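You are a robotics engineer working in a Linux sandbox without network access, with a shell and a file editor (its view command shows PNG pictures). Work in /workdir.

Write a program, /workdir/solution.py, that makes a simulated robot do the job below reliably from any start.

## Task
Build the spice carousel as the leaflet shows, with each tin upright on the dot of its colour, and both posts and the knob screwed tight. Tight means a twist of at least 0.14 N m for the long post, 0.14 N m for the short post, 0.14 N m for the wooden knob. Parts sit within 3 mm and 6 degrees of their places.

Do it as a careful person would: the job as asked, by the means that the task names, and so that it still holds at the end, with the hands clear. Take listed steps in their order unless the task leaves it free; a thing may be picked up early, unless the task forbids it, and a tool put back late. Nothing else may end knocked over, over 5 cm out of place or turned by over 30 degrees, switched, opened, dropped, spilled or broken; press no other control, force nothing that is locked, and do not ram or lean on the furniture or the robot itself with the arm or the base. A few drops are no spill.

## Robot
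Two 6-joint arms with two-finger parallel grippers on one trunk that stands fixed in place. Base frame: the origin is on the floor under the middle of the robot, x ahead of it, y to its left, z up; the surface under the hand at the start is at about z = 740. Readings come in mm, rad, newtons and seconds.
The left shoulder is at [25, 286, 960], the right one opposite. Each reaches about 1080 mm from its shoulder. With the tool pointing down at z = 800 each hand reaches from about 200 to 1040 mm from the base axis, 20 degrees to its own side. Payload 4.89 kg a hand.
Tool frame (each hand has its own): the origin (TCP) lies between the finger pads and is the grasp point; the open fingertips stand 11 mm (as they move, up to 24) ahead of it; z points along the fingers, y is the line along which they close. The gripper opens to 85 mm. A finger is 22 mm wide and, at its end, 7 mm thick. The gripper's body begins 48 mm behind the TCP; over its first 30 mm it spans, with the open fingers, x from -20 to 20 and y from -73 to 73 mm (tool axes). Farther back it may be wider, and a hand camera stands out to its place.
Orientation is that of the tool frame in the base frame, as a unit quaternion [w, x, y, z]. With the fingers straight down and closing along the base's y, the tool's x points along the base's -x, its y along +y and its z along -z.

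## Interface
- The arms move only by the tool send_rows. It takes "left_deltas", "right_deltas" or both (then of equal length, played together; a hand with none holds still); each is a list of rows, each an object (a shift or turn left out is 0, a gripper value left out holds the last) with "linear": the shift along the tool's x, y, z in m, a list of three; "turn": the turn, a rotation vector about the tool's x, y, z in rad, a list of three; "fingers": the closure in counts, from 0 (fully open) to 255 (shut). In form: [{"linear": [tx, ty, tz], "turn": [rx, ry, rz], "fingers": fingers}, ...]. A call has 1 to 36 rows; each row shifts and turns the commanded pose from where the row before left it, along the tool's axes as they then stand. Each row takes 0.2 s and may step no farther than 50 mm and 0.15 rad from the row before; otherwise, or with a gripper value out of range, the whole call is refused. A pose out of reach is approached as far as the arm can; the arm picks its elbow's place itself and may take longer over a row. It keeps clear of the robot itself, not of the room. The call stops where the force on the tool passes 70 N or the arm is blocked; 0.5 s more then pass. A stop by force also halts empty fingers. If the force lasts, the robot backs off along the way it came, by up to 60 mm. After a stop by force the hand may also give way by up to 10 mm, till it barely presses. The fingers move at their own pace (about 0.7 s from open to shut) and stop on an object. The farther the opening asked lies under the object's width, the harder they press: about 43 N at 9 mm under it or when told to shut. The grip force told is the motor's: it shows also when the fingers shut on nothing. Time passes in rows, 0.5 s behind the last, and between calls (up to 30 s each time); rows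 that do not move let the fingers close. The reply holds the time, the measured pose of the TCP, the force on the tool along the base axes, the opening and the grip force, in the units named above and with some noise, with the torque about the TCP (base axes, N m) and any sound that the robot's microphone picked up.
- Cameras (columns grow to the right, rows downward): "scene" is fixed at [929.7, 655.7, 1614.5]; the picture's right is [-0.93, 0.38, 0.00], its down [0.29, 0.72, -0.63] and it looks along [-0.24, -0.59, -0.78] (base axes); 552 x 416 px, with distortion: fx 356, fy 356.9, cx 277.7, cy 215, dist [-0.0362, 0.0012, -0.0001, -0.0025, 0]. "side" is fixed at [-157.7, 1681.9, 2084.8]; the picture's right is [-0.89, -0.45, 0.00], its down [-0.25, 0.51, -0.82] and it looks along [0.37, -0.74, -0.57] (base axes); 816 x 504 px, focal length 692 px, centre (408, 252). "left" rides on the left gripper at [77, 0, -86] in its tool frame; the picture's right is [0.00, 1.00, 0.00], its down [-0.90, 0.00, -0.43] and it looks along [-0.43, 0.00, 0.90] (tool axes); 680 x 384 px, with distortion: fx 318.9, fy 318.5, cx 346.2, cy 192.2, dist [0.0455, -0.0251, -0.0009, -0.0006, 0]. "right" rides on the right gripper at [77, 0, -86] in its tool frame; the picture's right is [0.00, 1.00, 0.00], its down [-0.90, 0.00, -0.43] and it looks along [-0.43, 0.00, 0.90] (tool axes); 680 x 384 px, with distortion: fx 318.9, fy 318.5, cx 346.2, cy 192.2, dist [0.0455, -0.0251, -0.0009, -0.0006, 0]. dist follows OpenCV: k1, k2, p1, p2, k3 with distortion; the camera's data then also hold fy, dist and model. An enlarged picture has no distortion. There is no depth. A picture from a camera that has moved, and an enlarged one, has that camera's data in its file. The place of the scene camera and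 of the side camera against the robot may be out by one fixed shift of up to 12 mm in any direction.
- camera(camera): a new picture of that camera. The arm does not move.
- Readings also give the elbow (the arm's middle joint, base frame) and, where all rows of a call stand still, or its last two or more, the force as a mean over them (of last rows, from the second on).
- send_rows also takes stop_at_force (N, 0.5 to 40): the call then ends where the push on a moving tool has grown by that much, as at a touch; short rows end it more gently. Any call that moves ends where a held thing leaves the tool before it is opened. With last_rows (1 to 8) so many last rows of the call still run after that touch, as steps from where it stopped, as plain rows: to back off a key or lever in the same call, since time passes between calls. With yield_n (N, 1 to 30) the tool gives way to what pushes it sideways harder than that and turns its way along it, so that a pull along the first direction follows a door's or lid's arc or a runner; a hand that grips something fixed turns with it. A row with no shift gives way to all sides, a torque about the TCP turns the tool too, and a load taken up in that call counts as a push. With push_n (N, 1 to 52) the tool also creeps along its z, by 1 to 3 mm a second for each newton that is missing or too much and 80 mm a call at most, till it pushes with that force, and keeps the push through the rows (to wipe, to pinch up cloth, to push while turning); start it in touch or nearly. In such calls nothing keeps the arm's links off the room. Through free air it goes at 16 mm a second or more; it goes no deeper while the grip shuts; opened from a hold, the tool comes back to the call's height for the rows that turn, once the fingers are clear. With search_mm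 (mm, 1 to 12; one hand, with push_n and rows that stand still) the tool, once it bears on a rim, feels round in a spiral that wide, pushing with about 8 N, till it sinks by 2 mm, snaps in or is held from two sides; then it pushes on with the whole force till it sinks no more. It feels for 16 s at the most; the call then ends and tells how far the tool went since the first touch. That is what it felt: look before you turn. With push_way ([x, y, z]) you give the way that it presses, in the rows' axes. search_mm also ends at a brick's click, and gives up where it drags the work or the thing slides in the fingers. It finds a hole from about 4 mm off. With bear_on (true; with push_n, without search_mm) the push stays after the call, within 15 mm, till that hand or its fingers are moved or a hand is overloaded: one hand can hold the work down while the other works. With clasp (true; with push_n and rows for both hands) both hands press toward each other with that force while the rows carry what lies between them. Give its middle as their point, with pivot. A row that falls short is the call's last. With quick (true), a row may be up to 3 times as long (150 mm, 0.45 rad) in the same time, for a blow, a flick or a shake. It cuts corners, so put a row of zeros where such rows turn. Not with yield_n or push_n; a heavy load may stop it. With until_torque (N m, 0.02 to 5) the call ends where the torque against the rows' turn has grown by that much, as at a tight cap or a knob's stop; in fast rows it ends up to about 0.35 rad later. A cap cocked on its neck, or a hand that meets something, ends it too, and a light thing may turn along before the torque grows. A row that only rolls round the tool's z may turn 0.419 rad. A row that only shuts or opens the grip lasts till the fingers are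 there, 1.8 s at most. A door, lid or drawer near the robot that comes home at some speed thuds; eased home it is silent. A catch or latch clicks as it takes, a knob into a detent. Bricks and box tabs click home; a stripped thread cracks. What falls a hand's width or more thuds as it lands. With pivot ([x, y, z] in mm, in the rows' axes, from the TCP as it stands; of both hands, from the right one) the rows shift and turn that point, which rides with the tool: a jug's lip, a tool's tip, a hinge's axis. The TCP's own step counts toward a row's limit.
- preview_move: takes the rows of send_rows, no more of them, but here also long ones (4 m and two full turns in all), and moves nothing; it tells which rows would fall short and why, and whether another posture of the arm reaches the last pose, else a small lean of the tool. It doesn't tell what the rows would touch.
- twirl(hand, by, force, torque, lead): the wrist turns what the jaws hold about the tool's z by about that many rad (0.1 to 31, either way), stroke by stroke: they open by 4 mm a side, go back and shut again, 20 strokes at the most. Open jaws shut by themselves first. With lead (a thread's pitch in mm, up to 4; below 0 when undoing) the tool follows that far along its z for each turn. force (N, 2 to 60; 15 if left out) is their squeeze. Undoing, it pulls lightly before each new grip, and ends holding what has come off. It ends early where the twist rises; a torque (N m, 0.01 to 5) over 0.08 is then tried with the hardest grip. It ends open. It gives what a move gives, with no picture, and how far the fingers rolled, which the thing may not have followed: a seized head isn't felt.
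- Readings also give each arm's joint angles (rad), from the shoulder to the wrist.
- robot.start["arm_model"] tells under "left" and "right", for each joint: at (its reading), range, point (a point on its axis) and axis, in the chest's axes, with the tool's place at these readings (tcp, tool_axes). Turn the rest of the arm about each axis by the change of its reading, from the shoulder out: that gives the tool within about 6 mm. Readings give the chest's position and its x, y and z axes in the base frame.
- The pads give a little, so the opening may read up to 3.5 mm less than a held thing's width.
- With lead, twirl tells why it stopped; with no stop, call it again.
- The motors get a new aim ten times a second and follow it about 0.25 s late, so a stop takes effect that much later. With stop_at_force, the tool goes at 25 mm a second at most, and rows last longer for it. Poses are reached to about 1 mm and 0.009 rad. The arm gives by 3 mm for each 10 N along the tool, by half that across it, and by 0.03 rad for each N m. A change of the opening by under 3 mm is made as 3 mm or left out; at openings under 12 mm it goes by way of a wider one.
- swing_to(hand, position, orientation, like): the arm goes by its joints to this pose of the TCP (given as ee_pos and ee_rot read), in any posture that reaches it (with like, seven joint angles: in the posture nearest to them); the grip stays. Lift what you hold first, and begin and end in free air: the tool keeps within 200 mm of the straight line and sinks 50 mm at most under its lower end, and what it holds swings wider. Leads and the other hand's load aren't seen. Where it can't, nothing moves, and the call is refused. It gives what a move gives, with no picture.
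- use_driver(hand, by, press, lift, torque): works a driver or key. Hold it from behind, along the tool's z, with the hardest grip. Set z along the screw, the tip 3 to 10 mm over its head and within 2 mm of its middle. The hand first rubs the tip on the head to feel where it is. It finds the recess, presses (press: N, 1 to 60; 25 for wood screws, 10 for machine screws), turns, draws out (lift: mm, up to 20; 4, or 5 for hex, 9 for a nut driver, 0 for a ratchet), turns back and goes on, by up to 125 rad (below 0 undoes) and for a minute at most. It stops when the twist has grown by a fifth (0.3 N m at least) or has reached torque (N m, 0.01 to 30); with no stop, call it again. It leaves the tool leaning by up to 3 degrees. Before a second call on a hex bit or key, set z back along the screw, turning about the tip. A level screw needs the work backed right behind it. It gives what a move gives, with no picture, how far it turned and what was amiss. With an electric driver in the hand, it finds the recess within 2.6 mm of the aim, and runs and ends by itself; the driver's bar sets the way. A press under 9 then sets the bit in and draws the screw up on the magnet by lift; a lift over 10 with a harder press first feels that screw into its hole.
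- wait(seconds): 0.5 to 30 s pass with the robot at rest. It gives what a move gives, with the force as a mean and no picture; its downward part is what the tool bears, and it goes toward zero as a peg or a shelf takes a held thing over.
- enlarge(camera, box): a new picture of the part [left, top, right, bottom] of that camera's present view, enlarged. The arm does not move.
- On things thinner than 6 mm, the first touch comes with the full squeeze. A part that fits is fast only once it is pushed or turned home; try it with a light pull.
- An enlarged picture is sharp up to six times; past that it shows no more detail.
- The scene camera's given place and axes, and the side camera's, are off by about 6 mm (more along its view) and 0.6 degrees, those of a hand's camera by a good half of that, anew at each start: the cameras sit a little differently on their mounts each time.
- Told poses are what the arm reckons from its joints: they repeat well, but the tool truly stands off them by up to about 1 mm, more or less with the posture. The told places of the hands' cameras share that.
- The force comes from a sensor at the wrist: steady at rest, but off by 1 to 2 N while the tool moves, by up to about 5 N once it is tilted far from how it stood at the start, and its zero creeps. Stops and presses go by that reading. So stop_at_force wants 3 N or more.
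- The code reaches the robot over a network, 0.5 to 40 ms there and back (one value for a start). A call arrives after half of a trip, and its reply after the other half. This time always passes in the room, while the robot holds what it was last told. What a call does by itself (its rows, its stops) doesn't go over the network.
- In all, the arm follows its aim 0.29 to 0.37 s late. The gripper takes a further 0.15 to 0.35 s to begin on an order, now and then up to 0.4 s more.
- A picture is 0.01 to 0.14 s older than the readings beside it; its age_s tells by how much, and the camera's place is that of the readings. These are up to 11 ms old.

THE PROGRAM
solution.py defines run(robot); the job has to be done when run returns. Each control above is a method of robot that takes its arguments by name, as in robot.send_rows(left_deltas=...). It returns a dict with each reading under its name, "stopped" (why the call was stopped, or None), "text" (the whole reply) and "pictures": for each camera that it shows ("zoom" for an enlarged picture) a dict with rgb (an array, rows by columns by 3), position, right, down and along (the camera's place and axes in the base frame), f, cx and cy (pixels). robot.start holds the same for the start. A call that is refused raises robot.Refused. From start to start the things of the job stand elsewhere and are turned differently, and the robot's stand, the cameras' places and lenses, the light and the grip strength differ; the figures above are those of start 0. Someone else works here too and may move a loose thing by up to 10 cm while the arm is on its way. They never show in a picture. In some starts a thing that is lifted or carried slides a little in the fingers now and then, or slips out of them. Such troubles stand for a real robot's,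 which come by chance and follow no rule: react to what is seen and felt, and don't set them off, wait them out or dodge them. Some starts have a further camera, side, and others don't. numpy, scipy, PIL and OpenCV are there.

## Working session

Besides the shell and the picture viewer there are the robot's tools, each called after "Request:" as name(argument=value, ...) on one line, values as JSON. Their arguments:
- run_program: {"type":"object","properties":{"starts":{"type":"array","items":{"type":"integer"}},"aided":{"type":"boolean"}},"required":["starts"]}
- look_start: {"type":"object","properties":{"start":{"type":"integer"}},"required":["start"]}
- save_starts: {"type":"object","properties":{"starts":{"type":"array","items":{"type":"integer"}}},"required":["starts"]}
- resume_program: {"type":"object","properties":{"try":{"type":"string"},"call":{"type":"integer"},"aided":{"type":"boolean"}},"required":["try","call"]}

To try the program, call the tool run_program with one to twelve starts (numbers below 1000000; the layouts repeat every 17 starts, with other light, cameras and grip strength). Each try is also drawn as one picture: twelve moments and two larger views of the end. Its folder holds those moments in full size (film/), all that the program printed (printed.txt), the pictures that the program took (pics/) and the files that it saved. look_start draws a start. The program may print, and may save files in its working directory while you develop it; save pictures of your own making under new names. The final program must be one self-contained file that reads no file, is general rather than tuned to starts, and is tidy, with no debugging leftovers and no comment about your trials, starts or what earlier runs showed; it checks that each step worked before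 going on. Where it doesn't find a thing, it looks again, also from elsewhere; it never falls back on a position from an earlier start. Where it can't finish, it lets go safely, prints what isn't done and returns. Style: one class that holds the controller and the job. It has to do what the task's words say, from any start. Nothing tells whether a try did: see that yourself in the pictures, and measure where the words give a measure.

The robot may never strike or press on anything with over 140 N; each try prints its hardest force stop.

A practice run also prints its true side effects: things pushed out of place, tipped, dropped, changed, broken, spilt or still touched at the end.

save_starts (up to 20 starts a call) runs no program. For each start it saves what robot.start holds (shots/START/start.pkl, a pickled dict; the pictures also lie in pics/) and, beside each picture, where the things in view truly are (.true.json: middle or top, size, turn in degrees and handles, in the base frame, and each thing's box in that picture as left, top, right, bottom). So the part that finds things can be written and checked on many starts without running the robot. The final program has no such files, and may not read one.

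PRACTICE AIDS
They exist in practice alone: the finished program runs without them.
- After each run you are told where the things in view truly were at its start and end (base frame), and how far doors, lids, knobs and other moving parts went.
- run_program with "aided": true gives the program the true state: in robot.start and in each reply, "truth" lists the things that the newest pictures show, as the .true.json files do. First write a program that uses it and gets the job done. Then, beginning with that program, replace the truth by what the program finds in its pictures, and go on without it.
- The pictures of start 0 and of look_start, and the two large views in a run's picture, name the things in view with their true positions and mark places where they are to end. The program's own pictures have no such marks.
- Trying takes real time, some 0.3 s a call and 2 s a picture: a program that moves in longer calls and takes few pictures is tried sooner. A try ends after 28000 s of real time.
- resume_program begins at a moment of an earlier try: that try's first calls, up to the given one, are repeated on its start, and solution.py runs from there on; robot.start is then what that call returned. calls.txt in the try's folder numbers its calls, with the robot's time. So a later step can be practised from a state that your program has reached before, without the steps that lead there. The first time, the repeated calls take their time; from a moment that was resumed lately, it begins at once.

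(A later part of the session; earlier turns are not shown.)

```bash
cd /workdir && cat src/a_geom.py src/b_vision.py
```

```text
"""Builds the spice carousel: finds the parts with the hand cameras, sets them upright, fits and screws them."""
from functools import lru_cache
from itertools import combinations, product

import cv2
import numpy as np
from scipy.optimize import linear_sum_assignment
from scipy.spatial.transform import Rotation


class Record:
    """A bundle of named values."""

    def __init__(self, **values):
        self.__dict__.update(values)


# Lengths are in mm and angles in rad. A part's frame lies in the middle of its underside, z pointing to its top.
X, Y, Z = np.eye(3)
DOWN = np.diag([-1.0, 1.0, -1.0])

# drums: (from z, to z, radius) of the cylinders that make up a part; rims: (radius, z) of its visible circles.
SHAPES = {
    'tin': Record(drums=[(0, 7, 21.9), (7, 56, 21.5), (56, 70, 21.9)], rims=[(21.9, 69.5), (21.9, 2.2)]),
    'ring': Record(drums=[(0, 12, 22)], rims=[(21.9, 11.7), (21.9, 0.4), (6.4, 10.5), (6.4, 1.5)]),
    'foot': Record(drums=[(0, 12, 80), (12, 18, 66), (18, 57, 6), (57, 69, 3.9)], rims=[(80, 12), (3.2, 69)]),
    'long post': Record(drums=[(0, 80, 12), (80, 119, 6), (119, 131, 3.9)],
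                        rims=[(11.7, 0.3), (4.6, 0), (12, 15), (11.9, 79.8), (3.2, 131)]),
    'short post': Record(drums=[(0, 60, 12), (60, 72, 3.9)], rims=[(11.7, 0.3), (4.6, 0), (12, 15), (11.9, 59.6), (3.2, 71.5)]),
    'knob': Record(drums=[(0, 15, 12), (15, 33, 18.6)], rims=[(11.6, 0.2), (4.6, 0), (18.3, 15.3), (18.2, 32.7)]),
    'large carrier': Record(drums=[(0, 4, 103.2), (4, 26, 15)], rims=[(103.2, 3.4), (15, 25.3), (6.35, 26)],
                            pitch=75.2, colours=('white', 'red', 'yellow', 'green', 'blue', 'orange', 'purple')),
    'small carrier': Record(drums=[(0, 4, 83.2), (4, 26, 15)], rims=[(83.2, 3.4), (15, 25.3), (6.35, 26)],
                            pitch=55.2, colours=('beige', 'pink', 'teal', 'brown', 'grey')),
    'carrier board': Record(drums=[], rims=[], size=(328, 339)),
    'tin board': Record(drums=[], rims=[], size=(300, 297)),
    'fingers': Record(drums=[], rims=[], size=(22, 85)),
    'table edge': Record(drums=[], rims=[], size=(0, 600)),
    'leaflet': Record(drums=[], rims=[], size=(306, 422)),
}
# The tins' colours against the table's.
TINTS = {'white': (1.0, 1.04, 1.12), 'red': (0.84, 0.31, 0.33), 'yellow': (1.03, 0.9, 0.29), 'green': (0.31, 0.6, 0.37),
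         'blue': (0.3, 0.47, 0.88), 'orange': (0.99, 0.56, 0.25), 'purple': (0.48, 0.34, 0.73), 'beige': (0.9, 0.84, 0.74),
         'pink': (1.01, 0.67, 0.85), 'teal': (0.25, 0.62, 0.7), 'brown': (0.55, 0.43, 0.36), 'grey': (0.63, 0.66, 0.75)}
# What there is, in the order in which it is looked for.
STOCK = {'large carrier': 1, 'small carrier': 1, 'foot': 1, 'tin': 12, 'ring': 2, 'long post': 1, 'knob': 1, 'short post': 1}
# The leaflet's steps: the part, the part whose axis it shares or whose dot it stands on, and its seat's height above that.
STEPS = [('ring', 'foot', 18), ('large carrier', 'foot', 30), ('long post', 'large carrier', 29.7),
         *((colour, 'large carrier', 4.4) for colour in ('white', 'purple', 'orange', 'blue', 'green', 'yellow', 'red')),
         ('ring', 'large carrier', 109.7), ('small carrier', 'large carrier', 121.7), ('short post', 'small carrier', 29.7),
         *((colour, 'small carrier', 4.4) for colour in ('beige', 'grey', 'brown', 'teal', 'pink')),
         ('knob', 'small carrier', 92.4)]
# How a part is held: its width, the heights on its axis that the fingers may aim at, how far their tips may go past
# that, how far they may lean against the axis as it is fitted, and how far above its seat it first meets something.
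HOLDS = {
    'tin': Record(width=43.8, heights=(55, 45, 35), bites=(13, 8), lean=30, entry=17),
    'ring': Record(width=44, heights=(6,), bites=(3.5, 1), lean=15, entry=51),
    'large carrier': Record(width=30, heights=(18,), bites=(9, 5), lean=15, entry=39),
    'small carrier': Record(width=30, heights=(18,), bites=(2, 0, -2), lean=15, entry=39),
    'long post': Record(width=24, heights=(72, 55), bites=(8, 3), lean=0, entry=12),
    'short post': Record(width=24, heights=(45, 35), bites=(10, 6, 3, 0), lean=0, entry=12),
    'knob': Record(width=37.2, heights=(24,), bites=(8, 4, 0), lean=0, entry=12),
}
SCREWED = ('long post', 'short post', 'knob')
ROLLING = ('tin', 'long post', 'short post', 'knob')
THREAD = Record(pitch=1.25, turns=3, tight=0.14, aim=0.22)
SQUEEZE = 11
CELL = 2.0
ROLL_LIMIT = 2.9
BOARD_HEIGHT = 9.0
PEGS = [(118.5, 101, BOARD_HEIGHT), (118.5, 1, BOARD_HEIGHT), (118.5, -99, BOARD_HEIGHT)]
WALL_GAP = 36.0
HANDS = ('right', 'left')
LEAFLET_SLOPE = np.array([0.5, 0.0, 0.866])
# Views of a board's surroundings: the target (ahead of its middle and inward), azimuth, zenith angle and distance.
TOUR = [(-200, -130, 0, 12, 390), (30, -140, 0, 15, 390), (-40, -60, -75, 28, 340), (130, 0, 0, 28, 370), (0, 40, 75, 28, 340),
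        (40, 130, 0, 15, 390), (110, 280, 10, 30, 400), (-110, 280, 40, 22, 380), (-200, 100, 0, 12, 390)]
POCKET = Record(floor=4.4, top=20.5, inner=23.5, outer=26.6, dot=18.9)


def unit(v):
    return v / np.maximum(np.linalg.norm(v, axis=-1, keepdims=True), 1e-9)


def turn(rotvec):
    return Rotation.from_rotvec(rotvec).as_matrix()


def rotvec(matrix):
    return Rotation.from_matrix(matrix).as_rotvec()


def swing(a, b):
    """The shortest rotation that takes direction a to direction b."""
    normal = np.cross(a, b)
    if np.linalg.norm(normal) < 1e-9:
        normal = np.cross(a, X if abs(a[0]) < 0.9 else Y)
    return turn(unit(normal) * angle(a, b))


def angle(a, b):
    return np.arctan2(np.linalg.norm(np.cross(a, b), axis=-1), np.sum(a * b, axis=-1))


def wrap(a):
    return (a + np.pi) % (2 * np.pi) - np.pi


def frame(rot, pos):
    """4 x 4 poses from rotations and positions; both may be stacks."""
    rot, pos = np.asarray(rot, float), np.asarray(pos, float)
    pose = np.zeros(np.broadcast_shapes(rot.shape[:-2], pos.shape[:-1]) + (4, 4))
    pose[..., :3, :3], pose[..., :3, 3], pose[..., 3, 3] = rot, pos, 1
    return pose


def shifted(pose, by):
    return frame(pose[..., :3, :3], pose[..., :3, 3] + by)


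def apply(pose, points):
    return np.asarray(points, float) @ np.swapaxes(pose[..., :3, :3], -1, -2) + (
        pose[..., None, :3, 3] if np.ndim(points) > 1 else pose[..., :3, 3])


def length(kind):
    return max((drum[1] for drum in SHAPES[kind].drums), default=0.0)


def girth(kind):
    return max(drum[2] for drum in SHAPES[kind].drums)


def is_round(kind):
    return kind in ROLLING + ('ring', 'foot')


def middle(part):
    return part.pose[:3, 3] + part.pose[:3, 2] * length(part.kind) / 2


def pockets(kind):
    """The middles of a carrier's dots in its own frame."""
    shape = SHAPES[kind]
    count = len(getattr(shape, 'colours', ()))
    return np.array([[shape.pitch * np.cos(a), shape.pitch * np.sin(a), POCKET.floor]
                     for a in np.arange(count) * 2 * np.pi / max(count, 1)]).reshape(-1, 3)


def drums(parts):
    """The cylinders of these parts as rows of base, axis, length and radius."""
    rows = []
    for part in parts:
        base, axis = part.pose[:3, 3], part.pose[:3, 2]
        rows += [[*(base + low * axis), *axis, high - low, radius] for low, high, radius in SHAPES[part.kind].drums]
        rows += [[*at, *axis, POCKET.top - POCKET.floor, POCKET.outer] for at in apply(part.pose, pockets(part.kind))]
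    return np.array(rows, float).reshape(-1, 8)


def drums_hide(rows, points, eye, slack=0.6):
    """Which points lie behind one of the cylinders, seen from the eye."""
    start, ray = points[:, None] - rows[:, :3], (eye - points)[:, None]
    along, rise = np.sum(start * rows[:, 3:6], -1), np.sum(ray * rows[:, 3:6], -1) + 1e-9
    a = np.sum(ray * ray, -1) - rise ** 2 + 1e-9
    b = np.sum(start * ray, -1) - along * rise
    root = np.sqrt(np.maximum(b * b - a * (np.sum(start * start, -1) - along ** 2 - (rows[:, 7] - slack) ** 2), 0))
    ends = (slack - along) / rise, (rows[:, 6] - slack - along) / rise
    enter = np.maximum(np.maximum((-b - root) / a, np.minimum(*ends)), 0)
    leave = np.minimum(np.minimum((-b + root) / a, np.maximum(*ends)), 1)
    return np.any(leave > enter, axis=1)


def box_hides(pose, low, high, points, eye):
    """Which points lie behind a box that spans low to high in the given frame."""
    start, end = apply(np.linalg.inv(pose), points), apply(np.linalg.inv(pose), eye)
    ends = (low - start) / (end - start + 1e-9), (high - start) / (end - start + 1e-9)
    return np.minimum(np.maximum(*ends).min(1), 1) > np.maximum(np.minimum(*ends).max(1), 0)


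def fingertip(width):
    """How far the fingertips stand ahead of the TCP at this opening."""
    return np.sqrt(57.5 ** 2 - (width / 2 - 5.7) ** 2) - 33


def finger_boxes(width):
    """Boxes (low, high) in the tool frame round the fingers and their links."""
    tip, half = fingertip(width), width / 2
    boxes = []
    for side in (-1, 1):
        for reach, thick, near, far in ((12.5, 14, -1.5, 38), (16, 36, 36, 110)):
            ys = sorted((side * (half - 0.5), side * (half + thick)))
            boxes.append((np.array([-reach, ys[0], tip - far]), np.array([reach, ys[1], tip - near])))
    return boxes


def circle(centre, radius, count):
    a = (np.arange(count) + 0.5) * 2 * np.pi / count
    out = np.stack([np.cos(a), np.sin(a), 0 * a], 1)
    return centre + radius * out, out[:, [1, 0, 2]] * [-1, 1, 0]


def line(start, end, step):
    start, end = np.asarray(start, float), np.asarray(end, float)
    count = max(int(np.linalg.norm(end - start) / step), 1)
    return start + (np.arange(count)[:, None] + 0.5) / count * (end - start), np.tile(unit(end - start), (count, 1))


def straight_edges(kind, step):
    """The straight edges of a board or of the leaflet and its panels, as points and tangents."""
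    if not hasattr(SHAPES[kind], 'size'):
        return []
    deep, wide = SHAPES[kind].size
    if kind == 'table edge':
        return [line(-wide / 2 * Y, wide / 2 * Y, step)]
    if kind == 'fingers':
        near, far, tip = deep / 2, -deep / 2, fingertip(wide)
        chains = [[(near, y * 1.14, tip), (near, y, tip), (far, y, tip), (far, y, tip - 30)] for y in (-wide / 2, wide / 2)]
        return [line(chain[i], chain[i + 1], 1.5) for chain in chains for i in range(3)]
    if kind == 'leaflet':
        rungs = [line(s * LEAFLET_SLOPE - 202 * Y, s * LEAFLET_SLOPE + 202 * Y, step) for s in (4, 11.5, 99, 187.5, 275, deep)]
        return rungs + [line(y * Y, y * Y + 275 * LEAFLET_SLOPE, step) for y in (-wide / 2, -202, -101, 0, 101, 202, wide / 2)]
    corners = [(x * deep / 2, y * wide / 2, BOARD_HEIGHT) for x, y in ((-1, -1), (1, -1), (1, 1), (-1, 1))]
    return [line(corners[i - 1], corners[i], step) for i in range(4)]


def outline(part, eye):
    """Points and tangents of a part's edges as seen from the eye, with the points at which to test their view."""
    shape, near = SHAPES[part.kind], apply(np.linalg.inv(part.pose), eye)
    pieces = [circle(z * Z, radius, int(np.clip(2 * radius, 10, 60))) for radius, z in shape.rims]
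    pieces += straight_edges(part.kind, 12)
    away, toward = np.hypot(*near[:2]), unit(near * [1, 1, 0])
    for low, high, radius in shape.drums:
        if away > 1.5 * radius and (high - low) * away / np.linalg.norm(near) > 3:
            for side in (-1, 1):
                out = radius / away * toward + side * np.sqrt(1 - (radius / away) ** 2) * np.array([-toward[1], toward[0], 0])
                pieces.append(line(radius * out + low * Z, radius * out + high * Z, 3))
    pieces = [(points, tangents, points) for points, tangents in pieces]
    if part.kind == 'ring':
        pieces[2:4] = [(points, tangents, points + lift * Z) for (points, tangents, _), lift in zip(pieces[2:4], (1.5, -1.5))]
    for centre in pockets(part.kind):
        points, tangents = circle(centre, POCKET.dot, 32)
        mouth = points + (near - points) * (POCKET.top - POCKET.floor) / (near[2] - POCKET.floor)
        seen = np.linalg.norm((mouth - centre)[:, :2], axis=1) < POCKET.inner - 1.5
        pieces.append((points[seen], tangents[seen], mouth[seen]))
    points, tangents, probes = (np.concatenate(column) for column in zip(*pieces))
    return apply(part.pose, points), tangents @ part.pose[:3, :3].T, apply(part.pose, probes)


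def lowest(part):
    """The height of a part's lowest point."""
    axis = part.pose[:3, 2]
    return min(part.pose[2, 3] + z * axis[2] - radius * np.hypot(*axis[:2])
               for low, high, radius in SHAPES[part.kind].drums for z in (low, high))


def drum_distance(rows, points):
    """The distance of each point from each cylinder, below zero inside it."""
    along = points @ rows[:, 3:6].T - np.sum(rows[:, :3] * rows[:, 3:6], 1)
    square = np.sum(points * points, -1)[..., None] - 2 * points @ rows[:, :3].T + np.sum(rows[:, :3] ** 2, 1)
    radial = np.sqrt(np.maximum(square - along ** 2, 0)) - rows[:, 7]
    axial = np.maximum(-along, along - rows[:, 6])
    return np.hypot(np.maximum(radial, 0), np.maximum(axial, 0)) + np.minimum(np.maximum(radial, axial), 0)


def spheres(part):
    """Spheres (rows of middle and radius) in a part's own frame that trace its surface."""
    rows = []
    for low, high, radius in SHAPES[part.kind].drums:
        ball = min(radius, (high - low) / 2, 6)
        for z in np.linspace(low + ball, high - ball, int((high - low) / 12) + 1):
            ring = circle(z * Z, radius - ball, int(np.clip((radius - ball) / 1.5, 1, 36)))[0]
            rows.append(np.column_stack([ring, np.full(len(ring), ball)]))
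    rows += [[[*(at + 8 * Z), 8]] for centre in pockets(part.kind) for at in circle(centre, POCKET.outer - 8, 6)[0]]
    return np.concatenate(rows)


def overlap(a, b):
    """How deep two parts reach into one another."""
    if np.linalg.norm(middle(a) - middle(b)) > sum(girth(p.kind) + length(p.kind) / 2 for p in (a, b)):
        return -np.inf
    depths = []
    for one, other in ((a, b), (b, a)):
        balls = spheres(one)
        depths.append(np.max(balls[:, 3:] - drum_distance(drums([other]), apply(one.pose, balls[:, :3]))))
    return max(depths)


def make_view(picture, tool, width, mount):
    """A picture with its camera; mount is the camera's correction (shift and turn), shared by all views of a hand."""
    axes = np.column_stack([picture['right'], picture['down'], picture['along']])
    rgb = picture['rgb'].astype(np.float32)
    smooth = cv2.GaussianBlur(np.sqrt(rgb + 12) * 22, (0, 0), 1.0)
    du, dv = (cv2.Sobel(smooth, cv2.CV_32F, *order, ksize=3, scale=1 / 8) for order in ((1, 0), (0, 1)))
    noise = max(0.35, float(np.percentile(np.sqrt(np.sum(du * du + dv * dv, 2)), 35)))
    uu, vv, uv = (np.sum(a * b, 2) for a, b in ((du, du), (dv, dv), (du, dv)))
    steep = np.sqrt(uu + vv)
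    sharp = np.maximum(steep - np.sqrt(sum(np.sum(cv2.GaussianBlur(d, (0, 0), 3) ** 2, 2) for d in (du, dv))) - noise / 2, 0) ** 2
    sharp /= cv2.dilate(sharp, np.ones((3, 3))) + (noise + 0.6) ** 2
    grain = np.dstack([vv - uu, -2 * uv]) * (sharp / (uu + vv + 1e-6))[..., None]
    pixels = rgb[::4, ::4].reshape(-1, 3)
    low, high = np.percentile(pixels.min(1), (70, 92))
    white = pixels[(pixels.min(1) >= low) & (pixels.min(1) <= high)].mean(0)
    return Record(rgb=rgb, white=white, grain=grain, du=du, dv=dv, noise=noise, f=picture['f'], tool=tool, width=width, mount=mount,
                  centre=np.array([picture['cx'], picture['cy']]) - 0.5, size=np.array(rgb.shape[1::-1]),
                  told=frame(Rotation.from_matrix(axes).as_matrix(), picture['position']))


def camera(view):
    return view.told @ frame(turn(view.mount[3:]), view.mount[:3])


def project(view, points):
    """Pixels and depths of points."""
    pose = camera(view)
    local = (points - pose[:3, 3]) @ pose[:3, :3]
    depth = np.maximum(local[..., 2], 1.0)
    return view.centre + view.f * local[..., :2] / depth[..., None], depth


def sample(image, pixels):
    """The image at pixels given as rows by columns by 2."""
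    return cv2.remap(image, np.asarray(pixels, np.float32), None, cv2.INTER_LINEAR, borderMode=cv2.BORDER_CONSTANT)


def in_sight(view, points, blockers):
    """Which points lie in the picture and are hidden neither by the fingers nor by the cylinders."""
    pixels, eye = project(view, points)[0], camera(view)[:3, 3]
    seen = np.all((pixels > 3) & (pixels < view.size - 4), axis=1)
    for low, high in finger_boxes(view.width):
        seen &= ~box_hides(view.tool, low, high, points, eye)
    if len(blockers) and seen.any():
        seen[seen] = ~drums_hide(blockers, points[seen], eye)
    return seen


def edges_of(part, view, others=()):
    """The visible edge points of a part with their pixels, their normals in the picture and their mm per pixel."""
    points, tangents, probes = outline(part, camera(view)[:3, 3])
    seen = in_sight(view, probes, drums([part, *(other for other in others if other is not part)]))
    points, tangents = points[seen], tangents[seen]
    pixels, depth = project(view, points)
    along = unit(project(view, points + 0.1 * tangents)[0] - pixels)
    return Record(points=points, tangents=tangents, pixels=pixels, normals=along[:, ::-1] * [1, -1], scale=depth / view.f)


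def match(view, edges, span):
    """For each edge point the offset (pixels) to the likeliest edge within about span mm, and its strength (0 to 1)."""
    spread = np.maximum(span / edges.scale, 1.2)[:, None]
    reach = int(min(np.ceil(1.6 * spread.max()) + 1, 40))
    steps = np.arange(-reach, reach + 1)
    pixels = edges.pixels[:, None] + steps[:, None] * edges.normals[:, None]
    du, dv = sample(view.du, pixels), sample(view.dv, pixels)
    nu, nv = edges.normals[:, None, :1], edges.normals[:, None, 1:]
    across, along = np.linalg.norm(nu * du + nv * dv, axis=2), np.linalg.norm(nu * dv - nv * du, axis=2)
    before, here, after = across[:, :-2], across[:, 1:-1], across[:, 2:]
    clean = np.maximum(here - 1.5 * along[:, 1:-1] - 0.5 * view.noise, 0) * (here >= before) * (here > after)
    strength = clean / (clean + 2 * view.noise)
    offset = steps[1:-1] + np.clip(0.5 * (before - after) / np.minimum(before - 2 * here + after, -1e-6), -0.5, 0.5)
    best = np.argmax(strength * clean ** 0.25 * np.exp(-0.5 * (offset / spread) ** 2), axis=1)[:, None]
    return np.take_along_axis(offset, best, 1)[:, 0], np.take_along_axis(strength, best, 1)[:, 0]


def fit(parts, views, spans, leeway, axes=np.eye(3), others=(), mount=None, joined=False):
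    """Moves the parts till their edges lie on those in the views.

    spans: the search width (mm) of each round; leeway: how far a part may be off along and about the axes;
    mount: a camera correction to be fitted together with them; joined: they move as one body.
    """
    slots = [0 if joined else index for index in range(len(parts))]
    count = 6 * (slots[-1] + 1)
    prior = np.concatenate([np.tile(leeway, count // 6), [5, 5, 7, 0.012, 0.012, 0.012]]) ** -2.0
    moved = np.zeros(count + 6)
    moved[count:] = 0 if mount is None else mount
    for span in spans:
        blocks, centres = [], [middle(part) for part in parts]
        for slot, part in zip(slots, parts):
            for view in views:
                edges = edges_of(part, view, others)
                if len(edges.points) < 6:
                    continue
                offset, strength = match(view, edges, span)
                eye = camera(view)
                local = (edges.points - eye[:3, 3]) @ eye[:3, :3]
                pull = np.column_stack([edges.normals, -np.sum(edges.normals * local[:, :2], 1) / local[:, 2]])
                world = pull @ eye[:3, :3].T
                rows = np.zeros((len(offset), count + 6))
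                rows[:, 6 * slot:6 * slot + 6] = np.hstack([world @ axes, np.cross(edges.points - centres[slot], world) @ axes])
                if view.mount is mount:
                    rows[:, count:] = -np.hstack([pull, np.cross(local, pull)])
                blur = np.hypot(0.5 * edges.scale, 0.12)
                blocks.append((rows, offset * edges.scale, strength / blur ** 2 / 4, np.maximum(blur, span / 3)))
        if not blocks:
            return
        rows, miss, weight, width = (np.concatenate(column) for column in zip(*blocks))
        step = np.zeros(count + 6)
        for tighten in (3.0, 1.5, 1.0):
            trust = weight / (1 + ((miss - rows @ step) / (tighten * width)) ** 2) ** 2
            step = np.linalg.solve(rows.T @ (rows * trust[:, None]) + np.diag(prior), rows.T @ (trust * miss) - prior * moved)
        moved += step
        for slot, part in zip(slots, parts):
            shift, twist = step[6 * slot:6 * slot + 6].reshape(2, 3)
            centre, spin = centres[slot], turn(axes @ twist)
            part.pose = frame(spin @ part.pose[:3, :3], centre + axes @ shift + spin @ (part.pose[:3, 3] - centre))
        if mount is not None:
            mount += step[count:]


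def agreement(parts, views, others=(), span=0.7):
    """How well (0 to 1) the views bear out the parts' visible edges."""
    scores = [np.zeros(4)]
    for part, view in product(parts, views):
        edges = edges_of(part, view, others)
        if len(edges.points) >= 6:
            offset, strength = match(view, edges, span)
            scores.append(strength * np.exp(-0.5 * (offset / np.maximum(span / edges.scale, 1.0)) ** 2))
    return float(np.concatenate(scores).mean())


def uncovered(view, things):
    """A mask of the pixels that show neither the fingers nor these things; of a board, only its edges count."""
    hulls = [apply(view.tool, list(product(*zip(low, high)))) for low, high in finger_boxes(view.width)]
    for row in drums(things):
        rim = circle(0, row[7] + 2.5, 20)[0] @ swing(Z, row[3:6]).T + row[:3]
        hulls.append(np.vstack([rim - 2 * row[3:6], rim + (row[6] + 2) * row[3:6]]))
    for thing in things:
        edges = [apply(thing.pose, points) for points, _ in straight_edges(thing.kind, 6)]
        if thing.kind == 'leaflet':
            edges = [np.vstack(edges + [edge * [1, 1, 0] + thing.pose[2, 3] * Z for edge in edges])]
        if thing.kind == 'table edge':
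            edges = [apply(thing.pose, lattice(X, Y, (500, 1000), 50) + 497 * X)]
        hulls += [np.vstack([edge + shift for shift in (3 * X, -3 * X, 3 * Y, -3 * Y, -BOARD_HEIGHT * Z)]) for edge in edges]
    mask = np.ones(view.rgb.shape[:2], np.float32)
    for hull in hulls:
        pixels, depth = project(view, hull)
        if np.any(depth > 10):
            cv2.fillConvexPoly(mask, cv2.convexHull(np.round(pixels[depth > 10]).astype(np.int32)), 0)
    return mask


@lru_cache(None)
def sketch(kind, polar):
    """A few points and tangents of a thing's edges in its own frame, as seen from so far off its axis toward its x."""
    part = Record(kind=kind, pose=np.eye(4))
    eye = middle(part) + 350 * np.array([np.sin(polar), 0, np.cos(polar)])
    points, tangents, probes = outline(part, eye)
    seen = np.flatnonzero(~drums_hide(drums([part]), probes, eye))
    some = seen[np.linspace(0, len(seen) - 1, 40 if is_round(kind) else 80).astype(int)]
    return points[some].astype(np.float32), tangents[some].astype(np.float32)


def likeness(kind, views, poses, tolerance, others=()):
    """For each pose of a thing: how much its edges run along edges of the views that the other things do not explain."""
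    total, count = np.zeros(len(poses)), np.full(len(poses), 0.7)
    for view in views:
        local = np.linalg.inv(camera(view)) @ poses
        centres = apply(local, length(kind) / 2 * Z)
        inside = np.all(np.abs(view.centre + view.f * centres[:, :2] / np.maximum(centres[:, 2:], 1) - view.size / 2)
                        < view.size / 2 + (10 if is_round(kind) else 200), axis=1)
        if not inside.any():
            continue
        free, blur = uncovered(view, others), max(tolerance * view.f / np.median(centres[inside, 2]), 0.7)
        field = cv2.GaussianBlur(view.grain * free[..., None], (0, 0), blur) * np.hypot(blur, 1.2)
        field = np.dstack([field / np.sqrt(np.sum(field * field, 2, keepdims=True) + 0.4), free])
        polars = np.zeros(len(poses))
        if is_round(kind):
            eyes = -np.einsum('nij,ni->nj', local[:, :3, :3], centres)
            local[:, :3, :3] = local[:, :3, :3] @ turn(np.outer(np.arctan2(eyes[:, 1], eyes[:, 0]), Z))
            polars = np.round(angle(eyes, Z) / 0.25) * 0.25
        for polar in np.unique(polars[inside]):
            group = np.flatnonzero(inside & (polars == polar))
            for some in np.array_split(group, len(group) // 4000 + 1):
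                rows = local[some, :3].astype(np.float32)
                (x, y, z), (dx, dy, dz) = (np.swapaxes(rows[:, :, :3], 0, 1) @ part.T for part in sketch(kind, polar))
                z = np.maximum(z + rows[:, 2, 3:], 1)
                u, v = (x + rows[:, 0, 3:]) / z, (y + rows[:, 1, 3:]) / z
                du, dv = dx - u * dz, dy - v * dz
                seen = sample(field, np.dstack([u, v]) * np.float32(view.f) + view.centre.astype(np.float32))
                total[some] += np.mean((seen[..., 0] * (du * du - dv * dv) + seen[..., 1] * 2 * du * dv) / (du * du + dv * dv + 0.05), 1)
                count[some] += np.sqrt(seen[..., 2].mean(1))
    return total / count


def search(part, views, poses, tolerance, others=()):
    """Moves a part to the likeliest of these poses."""
    part.pose = poses[np.argmax(likeness(part.kind, views, poses, tolerance, others))]


def variations(part, shifts, turns):
    """The poses of a part under every combination of these shifts and of these turns about its middle."""
    spins, centre = turn(np.reshape(turns, (-1, 3))), middle(part)
    turned = frame(spins @ part.pose[:3, :3], centre + spins @ (part.pose[:3, 3] - centre))
    return shifted(turned[:, None], np.reshape(shifts, (1, -1, 3))).reshape(-1, 4, 4)


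def lattice(first, second, reach, step):
    """Shifts on a grid along two directions; reach gives how far it goes either way along each."""
    a, b = (step * np.arange(-(r // step), r // step + 1) for r in reach)
    return (a[:, None, None] * first + b[None, :, None] * second).reshape(-1, 3)
```

```bash
cd /workdir && cat src/c_detect.py src/d_arm.py
```

```text
def stances(kind):
    """The ways in which a part may rest: its poses with its middle over the origin."""
    if not is_round(kind):
        return frame(turn(np.outer(np.arange(0, 2 * np.pi / len(pockets(kind)), 0.15), Z)), 0 * Z)
    rots = [np.eye(3)]
    if kind in ROLLING:
        yaws = np.arange(0, np.pi if kind == 'tin' else 2 * np.pi, np.pi / (18 if kind == 'long post' else 12))
        rots += [turn(yaw * Z) @ turn((np.pi / 2 + tilt) * Y) for yaw in yaws for tilt in ((0,) if length(kind) > 100 else (-0.3, 0, 0.3))]
    return frame(rots, -length(kind) / 2 * np.array(rots)[:, :, 2])


def ground_height(fixtures, points):
    """The height of the table or the board under these points."""
    on_board = [np.all(np.abs((points - board.pose[:3, 3]) @ board.pose[:3, :2]) < np.array(SHAPES[board.kind].size) / 2, -1)
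                for board in fixtures[:2]]
    return fixtures[0].pose[2, 3] + BOARD_HEIGHT * np.any(on_board, 0)


def rested(kind, poses, fixtures):
    """The poses raised or lowered till the part just touches the table or a board."""
    axis = poses[:, :3, 2]
    down = unit(axis * axis[:, 2:] - Z + 1e-6 * X)
    gaps = []
    for (low, high, radius), out in product(SHAPES[kind].drums, (down, 0 * down, -down)):
        for z in np.linspace(low, high, int((high - low) / 15) + 2):
            points = poses[:, :3, 3] + z * axis + radius * out
            gaps.append(points[:, 2] - ground_height(fixtures, points))
    return shifted(poses, -np.outer(np.min(gaps, 0), Z))


def busy_spots(kind, views, spots, known):
    """Those spots round which most views show edges that the known things do not explain."""
    total, count = np.zeros(len(spots)), np.full(len(spots), 0.3)
    for view in views:
        free = uncovered(view, known)
        pixels, depth = project(view, spots + min(girth(kind), length(kind) / 2) * Z)
        size = int(2.6 * girth(kind) * view.f / np.median(depth)) + 3
        edges = cv2.blur((np.linalg.norm(view.grain, axis=2) > 0.5) * free, (size, size)) * size
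        seen = sample(np.dstack([np.minimum(edges, 1.5) * free, free]), pixels[:, None])[:, 0]
        total, count = total + seen[:, 0], count + seen[:, 1]
    return spots[total > 0.9 * count]


def peaks(kind, poses, scores, count, apart, parallel):
    """Parts at the best poses that lie so far apart, or whose axes have less than this dot product."""
    found, centres, scores = [], apply(poses, length(kind) / 2 * Z), scores.copy()
    while len(found) < count and scores.max(initial=0) > 0:
        best = np.argmax(scores)
        found.append(Record(kind=kind, pose=poses[best], score=scores[best]))
        dots = poses[:, :3, 2] @ poses[best, :3, 2]
        scores[((dots if parallel > 0.9 else np.abs(dots)) > parallel) & (np.linalg.norm(centres - centres[best], axis=1) < apart)] = 0
    return found


def guesses(kind, views, spots, known, fixtures, count):
    """So many distinct parts of this kind that may rest on the spots, the likeliest first."""
    spots = busy_spots(kind, views, spots, known + fixtures)
    spots = spots[np.all(drum_distance(drums(known), spots + 4 * Z) > 0.4 * girth(kind), axis=1)]
    poses = rested(kind, shifted(stances(kind)[:, None], spots).reshape(-1, 4, 4), fixtures)
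    return peaks(kind, poses, likeness(kind, views, poses, 3.5, known + fixtures), count, min(girth(kind) + 2, 25), 0.7)


def home_in(part, views, known, fixtures, spans):
    """Takes a rough guess of a loose part to the pose that fits best; a lying part may rest aslant and either way round."""
    axis, lying = part.pose[:3, 2], abs(part.pose[2, 2]) < 0.8
    if lying:
        side = unit(np.cross(Z, axis))
        turns = lattice(side, Z, (0.41, 0.31), 0.1) + np.arcsin(axis[2]) * side
        ways = [variations(way, lattice(np.cross(side, Z), side, (15, 9), 3), turns) for way in (part, reversed_part(part))]
    else:
        turns = lattice(X, Y, (0.3, 0.3), 0.1) + rotvec(swing(axis, np.sign(axis[2]) * Z))
        ways = [variations(part, lattice(X, Y, (4, 4), 2), turns if is_round(part.kind) else np.outer(np.arange(-3, 4) / 30, Z))]
    poses = rested(part.kind, np.concatenate(ways), fixtures)
    tries = peaks(part.kind, poses, likeness(part.kind, views, poses, 1.8, known + fixtures), 10 if lying else 1, 5, 0.98)
    for attempt in tries:
        fit([attempt], views, spans, (3, 3, 2, 0.07, 0.07, 0.07), others=known)
        attempt.score = agreement([attempt], views, known, spans[-1])
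    best = max(tries, key=lambda attempt: attempt.score, default=Record(pose=part.pose, score=0))
    part.pose, part.score = best.pose, best.score


def reversed_part(part):
    """The part with its ends swapped."""
    body = max(high for _, high, radius in SHAPES[part.kind].drums if radius > 9)
    return Record(kind=part.kind, pose=part.pose @ frame(turn(np.pi * X), body * Z))


def find_boards(views, area, level):
    """The two boards, as the rectangles of their sizes that are much browner just inside than just outside."""
    cell = 2 * CELL
    xs, ys = np.arange(area[0], area[1], cell), np.arange(area[2], area[3], cell)
    points = np.stack(np.meshgrid(xs, ys, [level + BOARD_HEIGHT], indexing='ij'), -1)[:, :, 0]
    brown = known = 0
    for view in views:
        rgb = sample(view.rgb / view.white, project(view, points)[0])
        seen = in_sight(view, points.reshape(-1, 3), ()).reshape(points.shape[:2]) & (rgb.max(-1) > 0.35)
        brown, known = brown + seen * np.clip((rgb[..., 0] - rgb[..., 2]) / (rgb[..., 0] + rgb[..., 2] + 0.3), 0, 0.2), known + seen
    brown, known = (brown / np.maximum(known, 1)).astype(np.float32), (known > 0).astype(np.float32)
    grid = np.stack(np.meshgrid(*[cell * np.arange(-60, 61)] * 2, [0], indexing='ij'), -1)[:, :, 0]
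    yaws, kinds, scores = np.radians(np.arange(-9, 10, 3)), ('carrier board', 'tin board'), []
    for kind, yaw in product(kinds, yaws):
        out = np.max(np.abs(grid @ turn(yaw * Z))[..., :2] - np.array(SHAPES[kind].size) / 2, -1)
        means = []
        for band in ((out < -2) & (out > -16), (out > 2) & (out < 16)):
            total, share = (cv2.filter2D(image, -1, band / band.sum(), borderType=cv2.BORDER_CONSTANT) for image in (brown, known))
            means.append(total / np.maximum(share, 0.6))
        scores.append(means[0] - means[1])
    scores, points = np.reshape(scores, (2, len(yaws), -1)), points.reshape(-1, 3)
    first = points[scores.max((0, 1)).argmax()]
    near = np.linalg.norm(points - first, axis=1) < 280
    scores = max((scores * np.array(sides)[:, None] for sides in ((near, ~near), (~near, near))), key=lambda s: s.max((1, 2)).sum())
    boards = []
    for kind, score in zip(kinds, scores):
        yaw, at = np.unravel_index(score.argmax(), score.shape)
        if score.max() > 0.04:
            boards.append(Record(kind=kind, pose=frame(turn(yaws[yaw] * Z), points[at] - BOARD_HEIGHT * Z)))
    return boards


def shade(views, points, normals, blockers):
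    """The usual colour of these surface points against the table's."""
    samples = [np.zeros((0, 3))]
    for view in views:
        seen = in_sight(view, points, blockers) & (np.sum(unit(camera(view)[:3, 3] - points) * normals, 1) > 0.7)
        if seen.any():
            samples.append(sample(view.rgb, project(view, points[seen])[0][None])[0] / view.white)
    samples = np.concatenate(samples)
    return np.median(samples, 0) if len(samples) > 3 else np.full(3, np.nan)


def tin_shade(tin, views, others):
    """The colour of a tin where it faces upward, clear of its label."""
    rim = circle(0, 1, 16)[0]
    points = apply(tin.pose, np.vstack([22 * rim + 11 * Z, 22 * rim + 59 * Z, 12 * rim, 12 * rim + 70 * Z]))
    normals = np.vstack([rim, rim, 0 * rim - Z, 0 * rim + Z]) @ tin.pose[:3, :3].T
    up = normals[:, 2] > 0.6
    return shade(views, points[up], normals[up], drums(other for other in others if other is not tin))


def colour_gap(seen, colour):
    """How unlike a shade is to one of the tins' colours; brightness counts for little."""
    ratio = np.log((seen + 0.08) / (np.array(TINTS[colour]) + 0.08))
    return np.nan_to_num(np.linalg.norm(ratio - 0.5 * ratio.mean()), nan=0.5)


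def tin_names(tins, views, known):
    """The colours of some tins, out of those that the known parts leave over."""
    colours = [colour for colour in TINTS if all(part.name != colour for part in known)]
    shades = [tin_shade(tin, views, known + tins) for tin in tins]
    gaps = np.reshape([[colour_gap(seen, colour) for colour in colours] for seen in shades], (len(tins), len(colours)))
    return [colours[index] for index in linear_sum_assignment(gaps)[1]]


def dot_gaps(carrier, tins, views):
    """For each pocket of a carrier: how unlike its dot, or the top of the tin in it, is to the colour that belongs there."""
    gaps, filled = [], [tin.name for tin in tins]
    for colour, centre in zip(SHAPES[carrier.kind].colours, apply(carrier.pose, pockets(carrier.kind))):
        points = circle(centre + length('tin') * (colour in filled) * Z, 8, 8)[0]
        gaps.append(colour_gap(shade(views, points, Z, drums(tins)), colour))
    return np.array(gaps)


def carry(parts, move):
    for part in parts:
        part.pose = move @ part.pose


def about(pose, by):
    """The move that turns things by an angle about the z axis of a pose."""
    return pose @ frame(turn(by * Z), 0 * Z) @ np.linalg.inv(pose)


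def match_dots(carrier, tins, views):
    """Turns a carrier with its tins by whole pockets till the colours are where the views show them."""
    count, gaps = len(pockets(carrier.kind)), []
    move = about(carrier.pose, 2 * np.pi / count)
    for _ in range(count):
        gaps.append(np.sum(dot_gaps(carrier, tins, views)))
        carry([carrier, *tins], move)
    carry([carrier, *tins], np.linalg.matrix_power(move, int(np.argmin(gaps))))


def levelled(part):
    """A part's pose with its axis set vertical."""
    axis = part.pose[:3, 2]
    return variations(part, 0 * Z, rotvec(swing(axis, np.sign(axis[2]) * Z)))[0]


def extent(kind):
    """The radius of a ball round a part's middle that holds it with room to spare."""
    return np.hypot(girth(kind), length(kind) / 2) + 15


def centred(kind, pose):
    """A part's pose in the tool frame once the fingers have set it square and midway between them."""
    part, axis = Record(kind=kind, pose=pose), pose[:3, 2]
    part.pose = variations(part, 0 * Z, rotvec(swing(axis, unit(axis * ([0, 1, 0] if abs(axis[1]) > 0.7 else [1, 0, 1])))))[0]
    return shifted(part.pose, -middle(part) * Y)


def seat_of(name, mate, height):
    """The pose in which a part belongs: on its dot, or so high on its mate's axis."""
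    at = pockets(mate.kind)[SHAPES[mate.kind].colours.index(name)] * [1, 1, 0] if name in TINTS else 0 * Z
    return frame(np.eye(3), apply(mate.pose, at + height * Z))


def lid_lead(tin, views, others):
    return 0


def title(name):
    return name + ' tin' if name in TINTS else name


def arm_geometry(model, chest):
    """Link lengths and offsets of an arm from its joint axes."""
    point, across, along = np.array(model['point']), np.array(model['axis'][1]), np.array(model['tool_axes'])[2]
    hand = (np.array(model['tcp']) - point[5]) @ along
    wrist = np.array(model['tcp']) - hand * along
    upper, fore, knuckle = (np.linalg.norm(np.cross(link, across))
                            for link in (point[3] - point[1], point[4] - point[3], wrist - point[4]))
    return Record(base=point[0] + chest, hand=hand, side=(wrist - point[0]) @ across, upper=upper, fore=fore, knuckle=knuckle)


def wrist_axes(arm, position, along):
    """The wrist's middle, the common axis of the arm's bending joints and the axis of the last but one joint."""
    wrist = position - arm.hand * along
    offset = wrist - arm.base
    radius = np.maximum(np.hypot(offset[..., 0], offset[..., 1]), abs(arm.side) + 1)
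    heading = np.arctan2(offset[..., 1], offset[..., 0]) - np.arcsin(arm.side / radius)
    across = np.stack([-np.sin(heading), np.cos(heading), 0 * heading], -1)
    return wrist, across, unit(np.cross(along, across))


def posture(arm, tools):
    """For tool poses: whether the arm reaches them with room to spare, the wrist's roll, and spheres round its links."""
    along = tools[..., :3, 2]
    wrist, across, outward = wrist_axes(arm, tools[..., :3, 3], along)
    knuckle = wrist - arm.knuckle * outward
    tip = knuckle - arm.side * across
    span = np.linalg.norm(tip - arm.base, axis=-1, keepdims=True)
    run = (arm.upper ** 2 - arm.fore ** 2 + span ** 2) / (2 * span)
    ahead = (tip - arm.base) / span
    elbow = arm.base + run * ahead + np.sqrt(np.maximum(arm.upper ** 2 - run ** 2, 0)) * np.cross(ahead, across)
    roll = np.arctan2(np.sum(np.cross(tools[..., :3, 0], outward) * along, -1), -np.sum(outward * tools[..., :3, 0], -1))
    spare = np.minimum(arm.upper + arm.fore - 9 - span[..., 0], np.sum((tip - arm.base) * np.cross(across, Z), -1) - 130)
    reached = (spare > 0) & (np.abs(roll) < ROLL_LIMIT) & (np.abs(np.sum(along * across, -1)) < 0.92)
    joints = [wrist, knuckle, tip] + [tip + share * (elbow - tip) for share in (0.18, 0.36, 0.54, 0.75, 1.0)]
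    return Record(reached=reached, spare=spare, roll=roll, links=np.stack(joints, -2))


def tool_pose(arm, position, along, roll):
    """Tool poses from their positions, their pointing directions and the wrist's roll."""
    outward = wrist_axes(arm, position, along)[2]
    roll = np.asarray(roll)[..., None]
    x = -outward * np.cos(roll) - np.cross(along, outward) * np.sin(roll)
    return frame(np.stack([x, np.cross(along, x), along + 0 * x], -1), position)


def leg(arm, start, end, step):
    """Poses from start to end in a straight line that begins and ends gently and keeps the wrist within its range."""
    rolls = posture(arm, np.array([start, end])).roll
    bend = rotvec(swing(start[:3, 2], end[:3, 2]))
    size = max(np.linalg.norm(end[:3, 3] - start[:3, 3]) / step, (abs(rolls[1] - rolls[0]) + np.linalg.norm(bend)) / 0.11)
    for _ in range(6):
        count = int(size) + 1
        pace = np.minimum(np.minimum(np.arange(count + 2) + 1, np.arange(count + 2)[::-1] + 1), 3) if size > 1.5 else np.ones(count)
        share = np.append(0, np.cumsum(pace) / pace.sum())
        poses = tool_pose(arm, start[:3, 3] + share[:, None] * (end[:3, 3] - start[:3, 3]),
                          turn(share[:, None] * bend) @ start[:3, 2], rolls[0] + share * (rolls[1] - rolls[0]))
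        sharpest = np.linalg.norm(rotvec(np.swapaxes(poses[:-1, :3, :3], 1, 2) @ poses[1:, :3, :3]), axis=1).max()
        if sharpest < 0.135:
            break
        size = (size + 1) * min(sharpest / 0.12, 1.5)
    return poses[1:]


def hand_spheres(width, tip):
    """Spheres (rows of middle and radius) in the tool frame that trace the fingers, the gripper and its camera."""
    rows = []
    for side in (-1, 1):
        for back, thick in ((0, 7), (4, 9.5), (9, 11.5), (16, 12.5), (26, 13), (37, 14)):
            rows += [(x, side * (width / 2 + y), tip - back, 0)
                     for x in np.linspace(-11, 11, 5 if back < 10 else 3) for y in (0, thick)]
        outer = 60 + width * 0.15
        for y, z in ((width / 2 + 9, tip - 48), (width / 2 + 23, tip - 56), ((width / 2 + 13 + outer) / 2, tip - 74),
                     (outer - 9, -78), (width / 4 + 12, -52), (36, -85)):
            rows += [(x, side * y, z, 10) for x in (-8, 8)]
    rows += [(x, y, -58, 10) for x in (-9, 9) for y in (-12, 0, 12)] + [(0, 0, -85, 24)]
    rows += [(20 * np.cos(a), 20 * np.sin(a), -120, 20) for a in np.arange(8) * np.pi / 4]
    rows += [(0, 0, z, 42) for z in (-150, -190)]
    rows += [(-46, y, z, 14) for y in (-9, 9) for z in (-102, -124)] + [(85, y, -105, 22) for y in (-8, 8)] + [(55, 0, -125, 12)]
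    return np.array(rows, float)


def box_distance(points, low, high):
    out = np.maximum(low - points, points - high)
    return np.linalg.norm(np.maximum(out, 0), axis=-1) + np.minimum(out.max(-1), 0)


def ground_distance(fixtures, level, points):
    """The distance of points from the table and the boards."""
    distance = points[..., 2] - level
    for board in fixtures:
        if 'board' in board.kind:
            half = np.array([*SHAPES[board.kind].size, 2 * BOARD_HEIGHT]) / 2
            distance = np.minimum(distance, box_distance(apply(np.linalg.inv(board.pose), points), -half, half))
    return distance


def thing_distance(fixtures, rows, points):
    """The distance of points from cylinders, from the pegs, from the leaflet and from the wall behind it."""
    distance = np.full(points.shape[:-1], 80.0)
    for fixture in fixtures:
        if fixture.kind == 'tin board':
            rows = np.vstack([rows] + [[*at, *Z, 13, 3.5] for at in apply(fixture.pose, PEGS)])
        if fixture.kind == 'leaflet':
            local, (slope, wide) = apply(np.linalg.inv(fixture.pose), points), SHAPES['leaflet'].size
            top = slope * LEAFLET_SLOPE
            outside = [local @ np.cross(LEAFLET_SLOPE, Y), np.abs(local[..., 1]) - wide / 2, local[..., 2] - top[2]]
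            distance = np.minimum(distance, np.minimum(np.max(outside, 0), top[0] + WALL_GAP - local[..., 0]) - 2)
    flat = points.reshape(-1, 3)
    reach = rows[:, 6:7] + rows[:, 7:] + 80
    rows = rows[np.all((rows[:, :3] > flat.min(0) - reach) & (rows[:, :3] < flat.max(0) + reach), axis=1)]
    if len(rows):
        distance = np.minimum(distance, drum_distance(rows, points).min(-1))
    return distance


@lru_cache(None)
def grips(kind):
    """The ways of holding a part, as tool poses in its frame, the best first: across its axis, or by its two ends."""
    hold, options = HOLDS[kind], []
    leans = (0, 15, 30, 45, 60, 72, 90, 120, 135) if kind in ROLLING else (0, 15)
    for lean, (i, height), (j, bite) in product(leans, enumerate(hold.heights), enumerate(hold.bites)):
        for sign in (1, -1) if lean else (1,):
            rot = turn(np.radians(sign * lean) * Y) @ DOWN
            if lean > 30 or i == 0:
                options.append(Record(pose=frame(rot, height * Z + (bite - fingertip(hold.width)) * rot[:, 2]), width=hold.width,
                                      lean=lean, cost=min(lean, 45) / 30 + 0.4 * abs(i - (lean > 30)) + 0.5 * j, name=(sign * lean, height, bite)))
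    if kind in ROLLING and length(kind) < 75:
        for side, bite in product((1, -1), (7, 4)):
            rot = np.column_stack([side * Y, side * Z, X])
            options.append(Record(pose=frame(rot, length(kind) / 2 * Z + (bite - fingertip(length(kind))) * X), width=length(kind),
                                  lean=90, cost=5 - bite / 4, name=('ends', bite)))
    return sorted(options, key=lambda grip: grip.cost)


def lying(kind, yaw):
    """The pose of a part that lies with its middle over the origin and its top toward an azimuth."""
    rot = turn(yaw * Z) @ turn((np.pi / 2 - (0.4 if kind == 'knob' else 0)) * Y)
    return frame(rot, -length(kind) / 2 * rot[:, 2])
```

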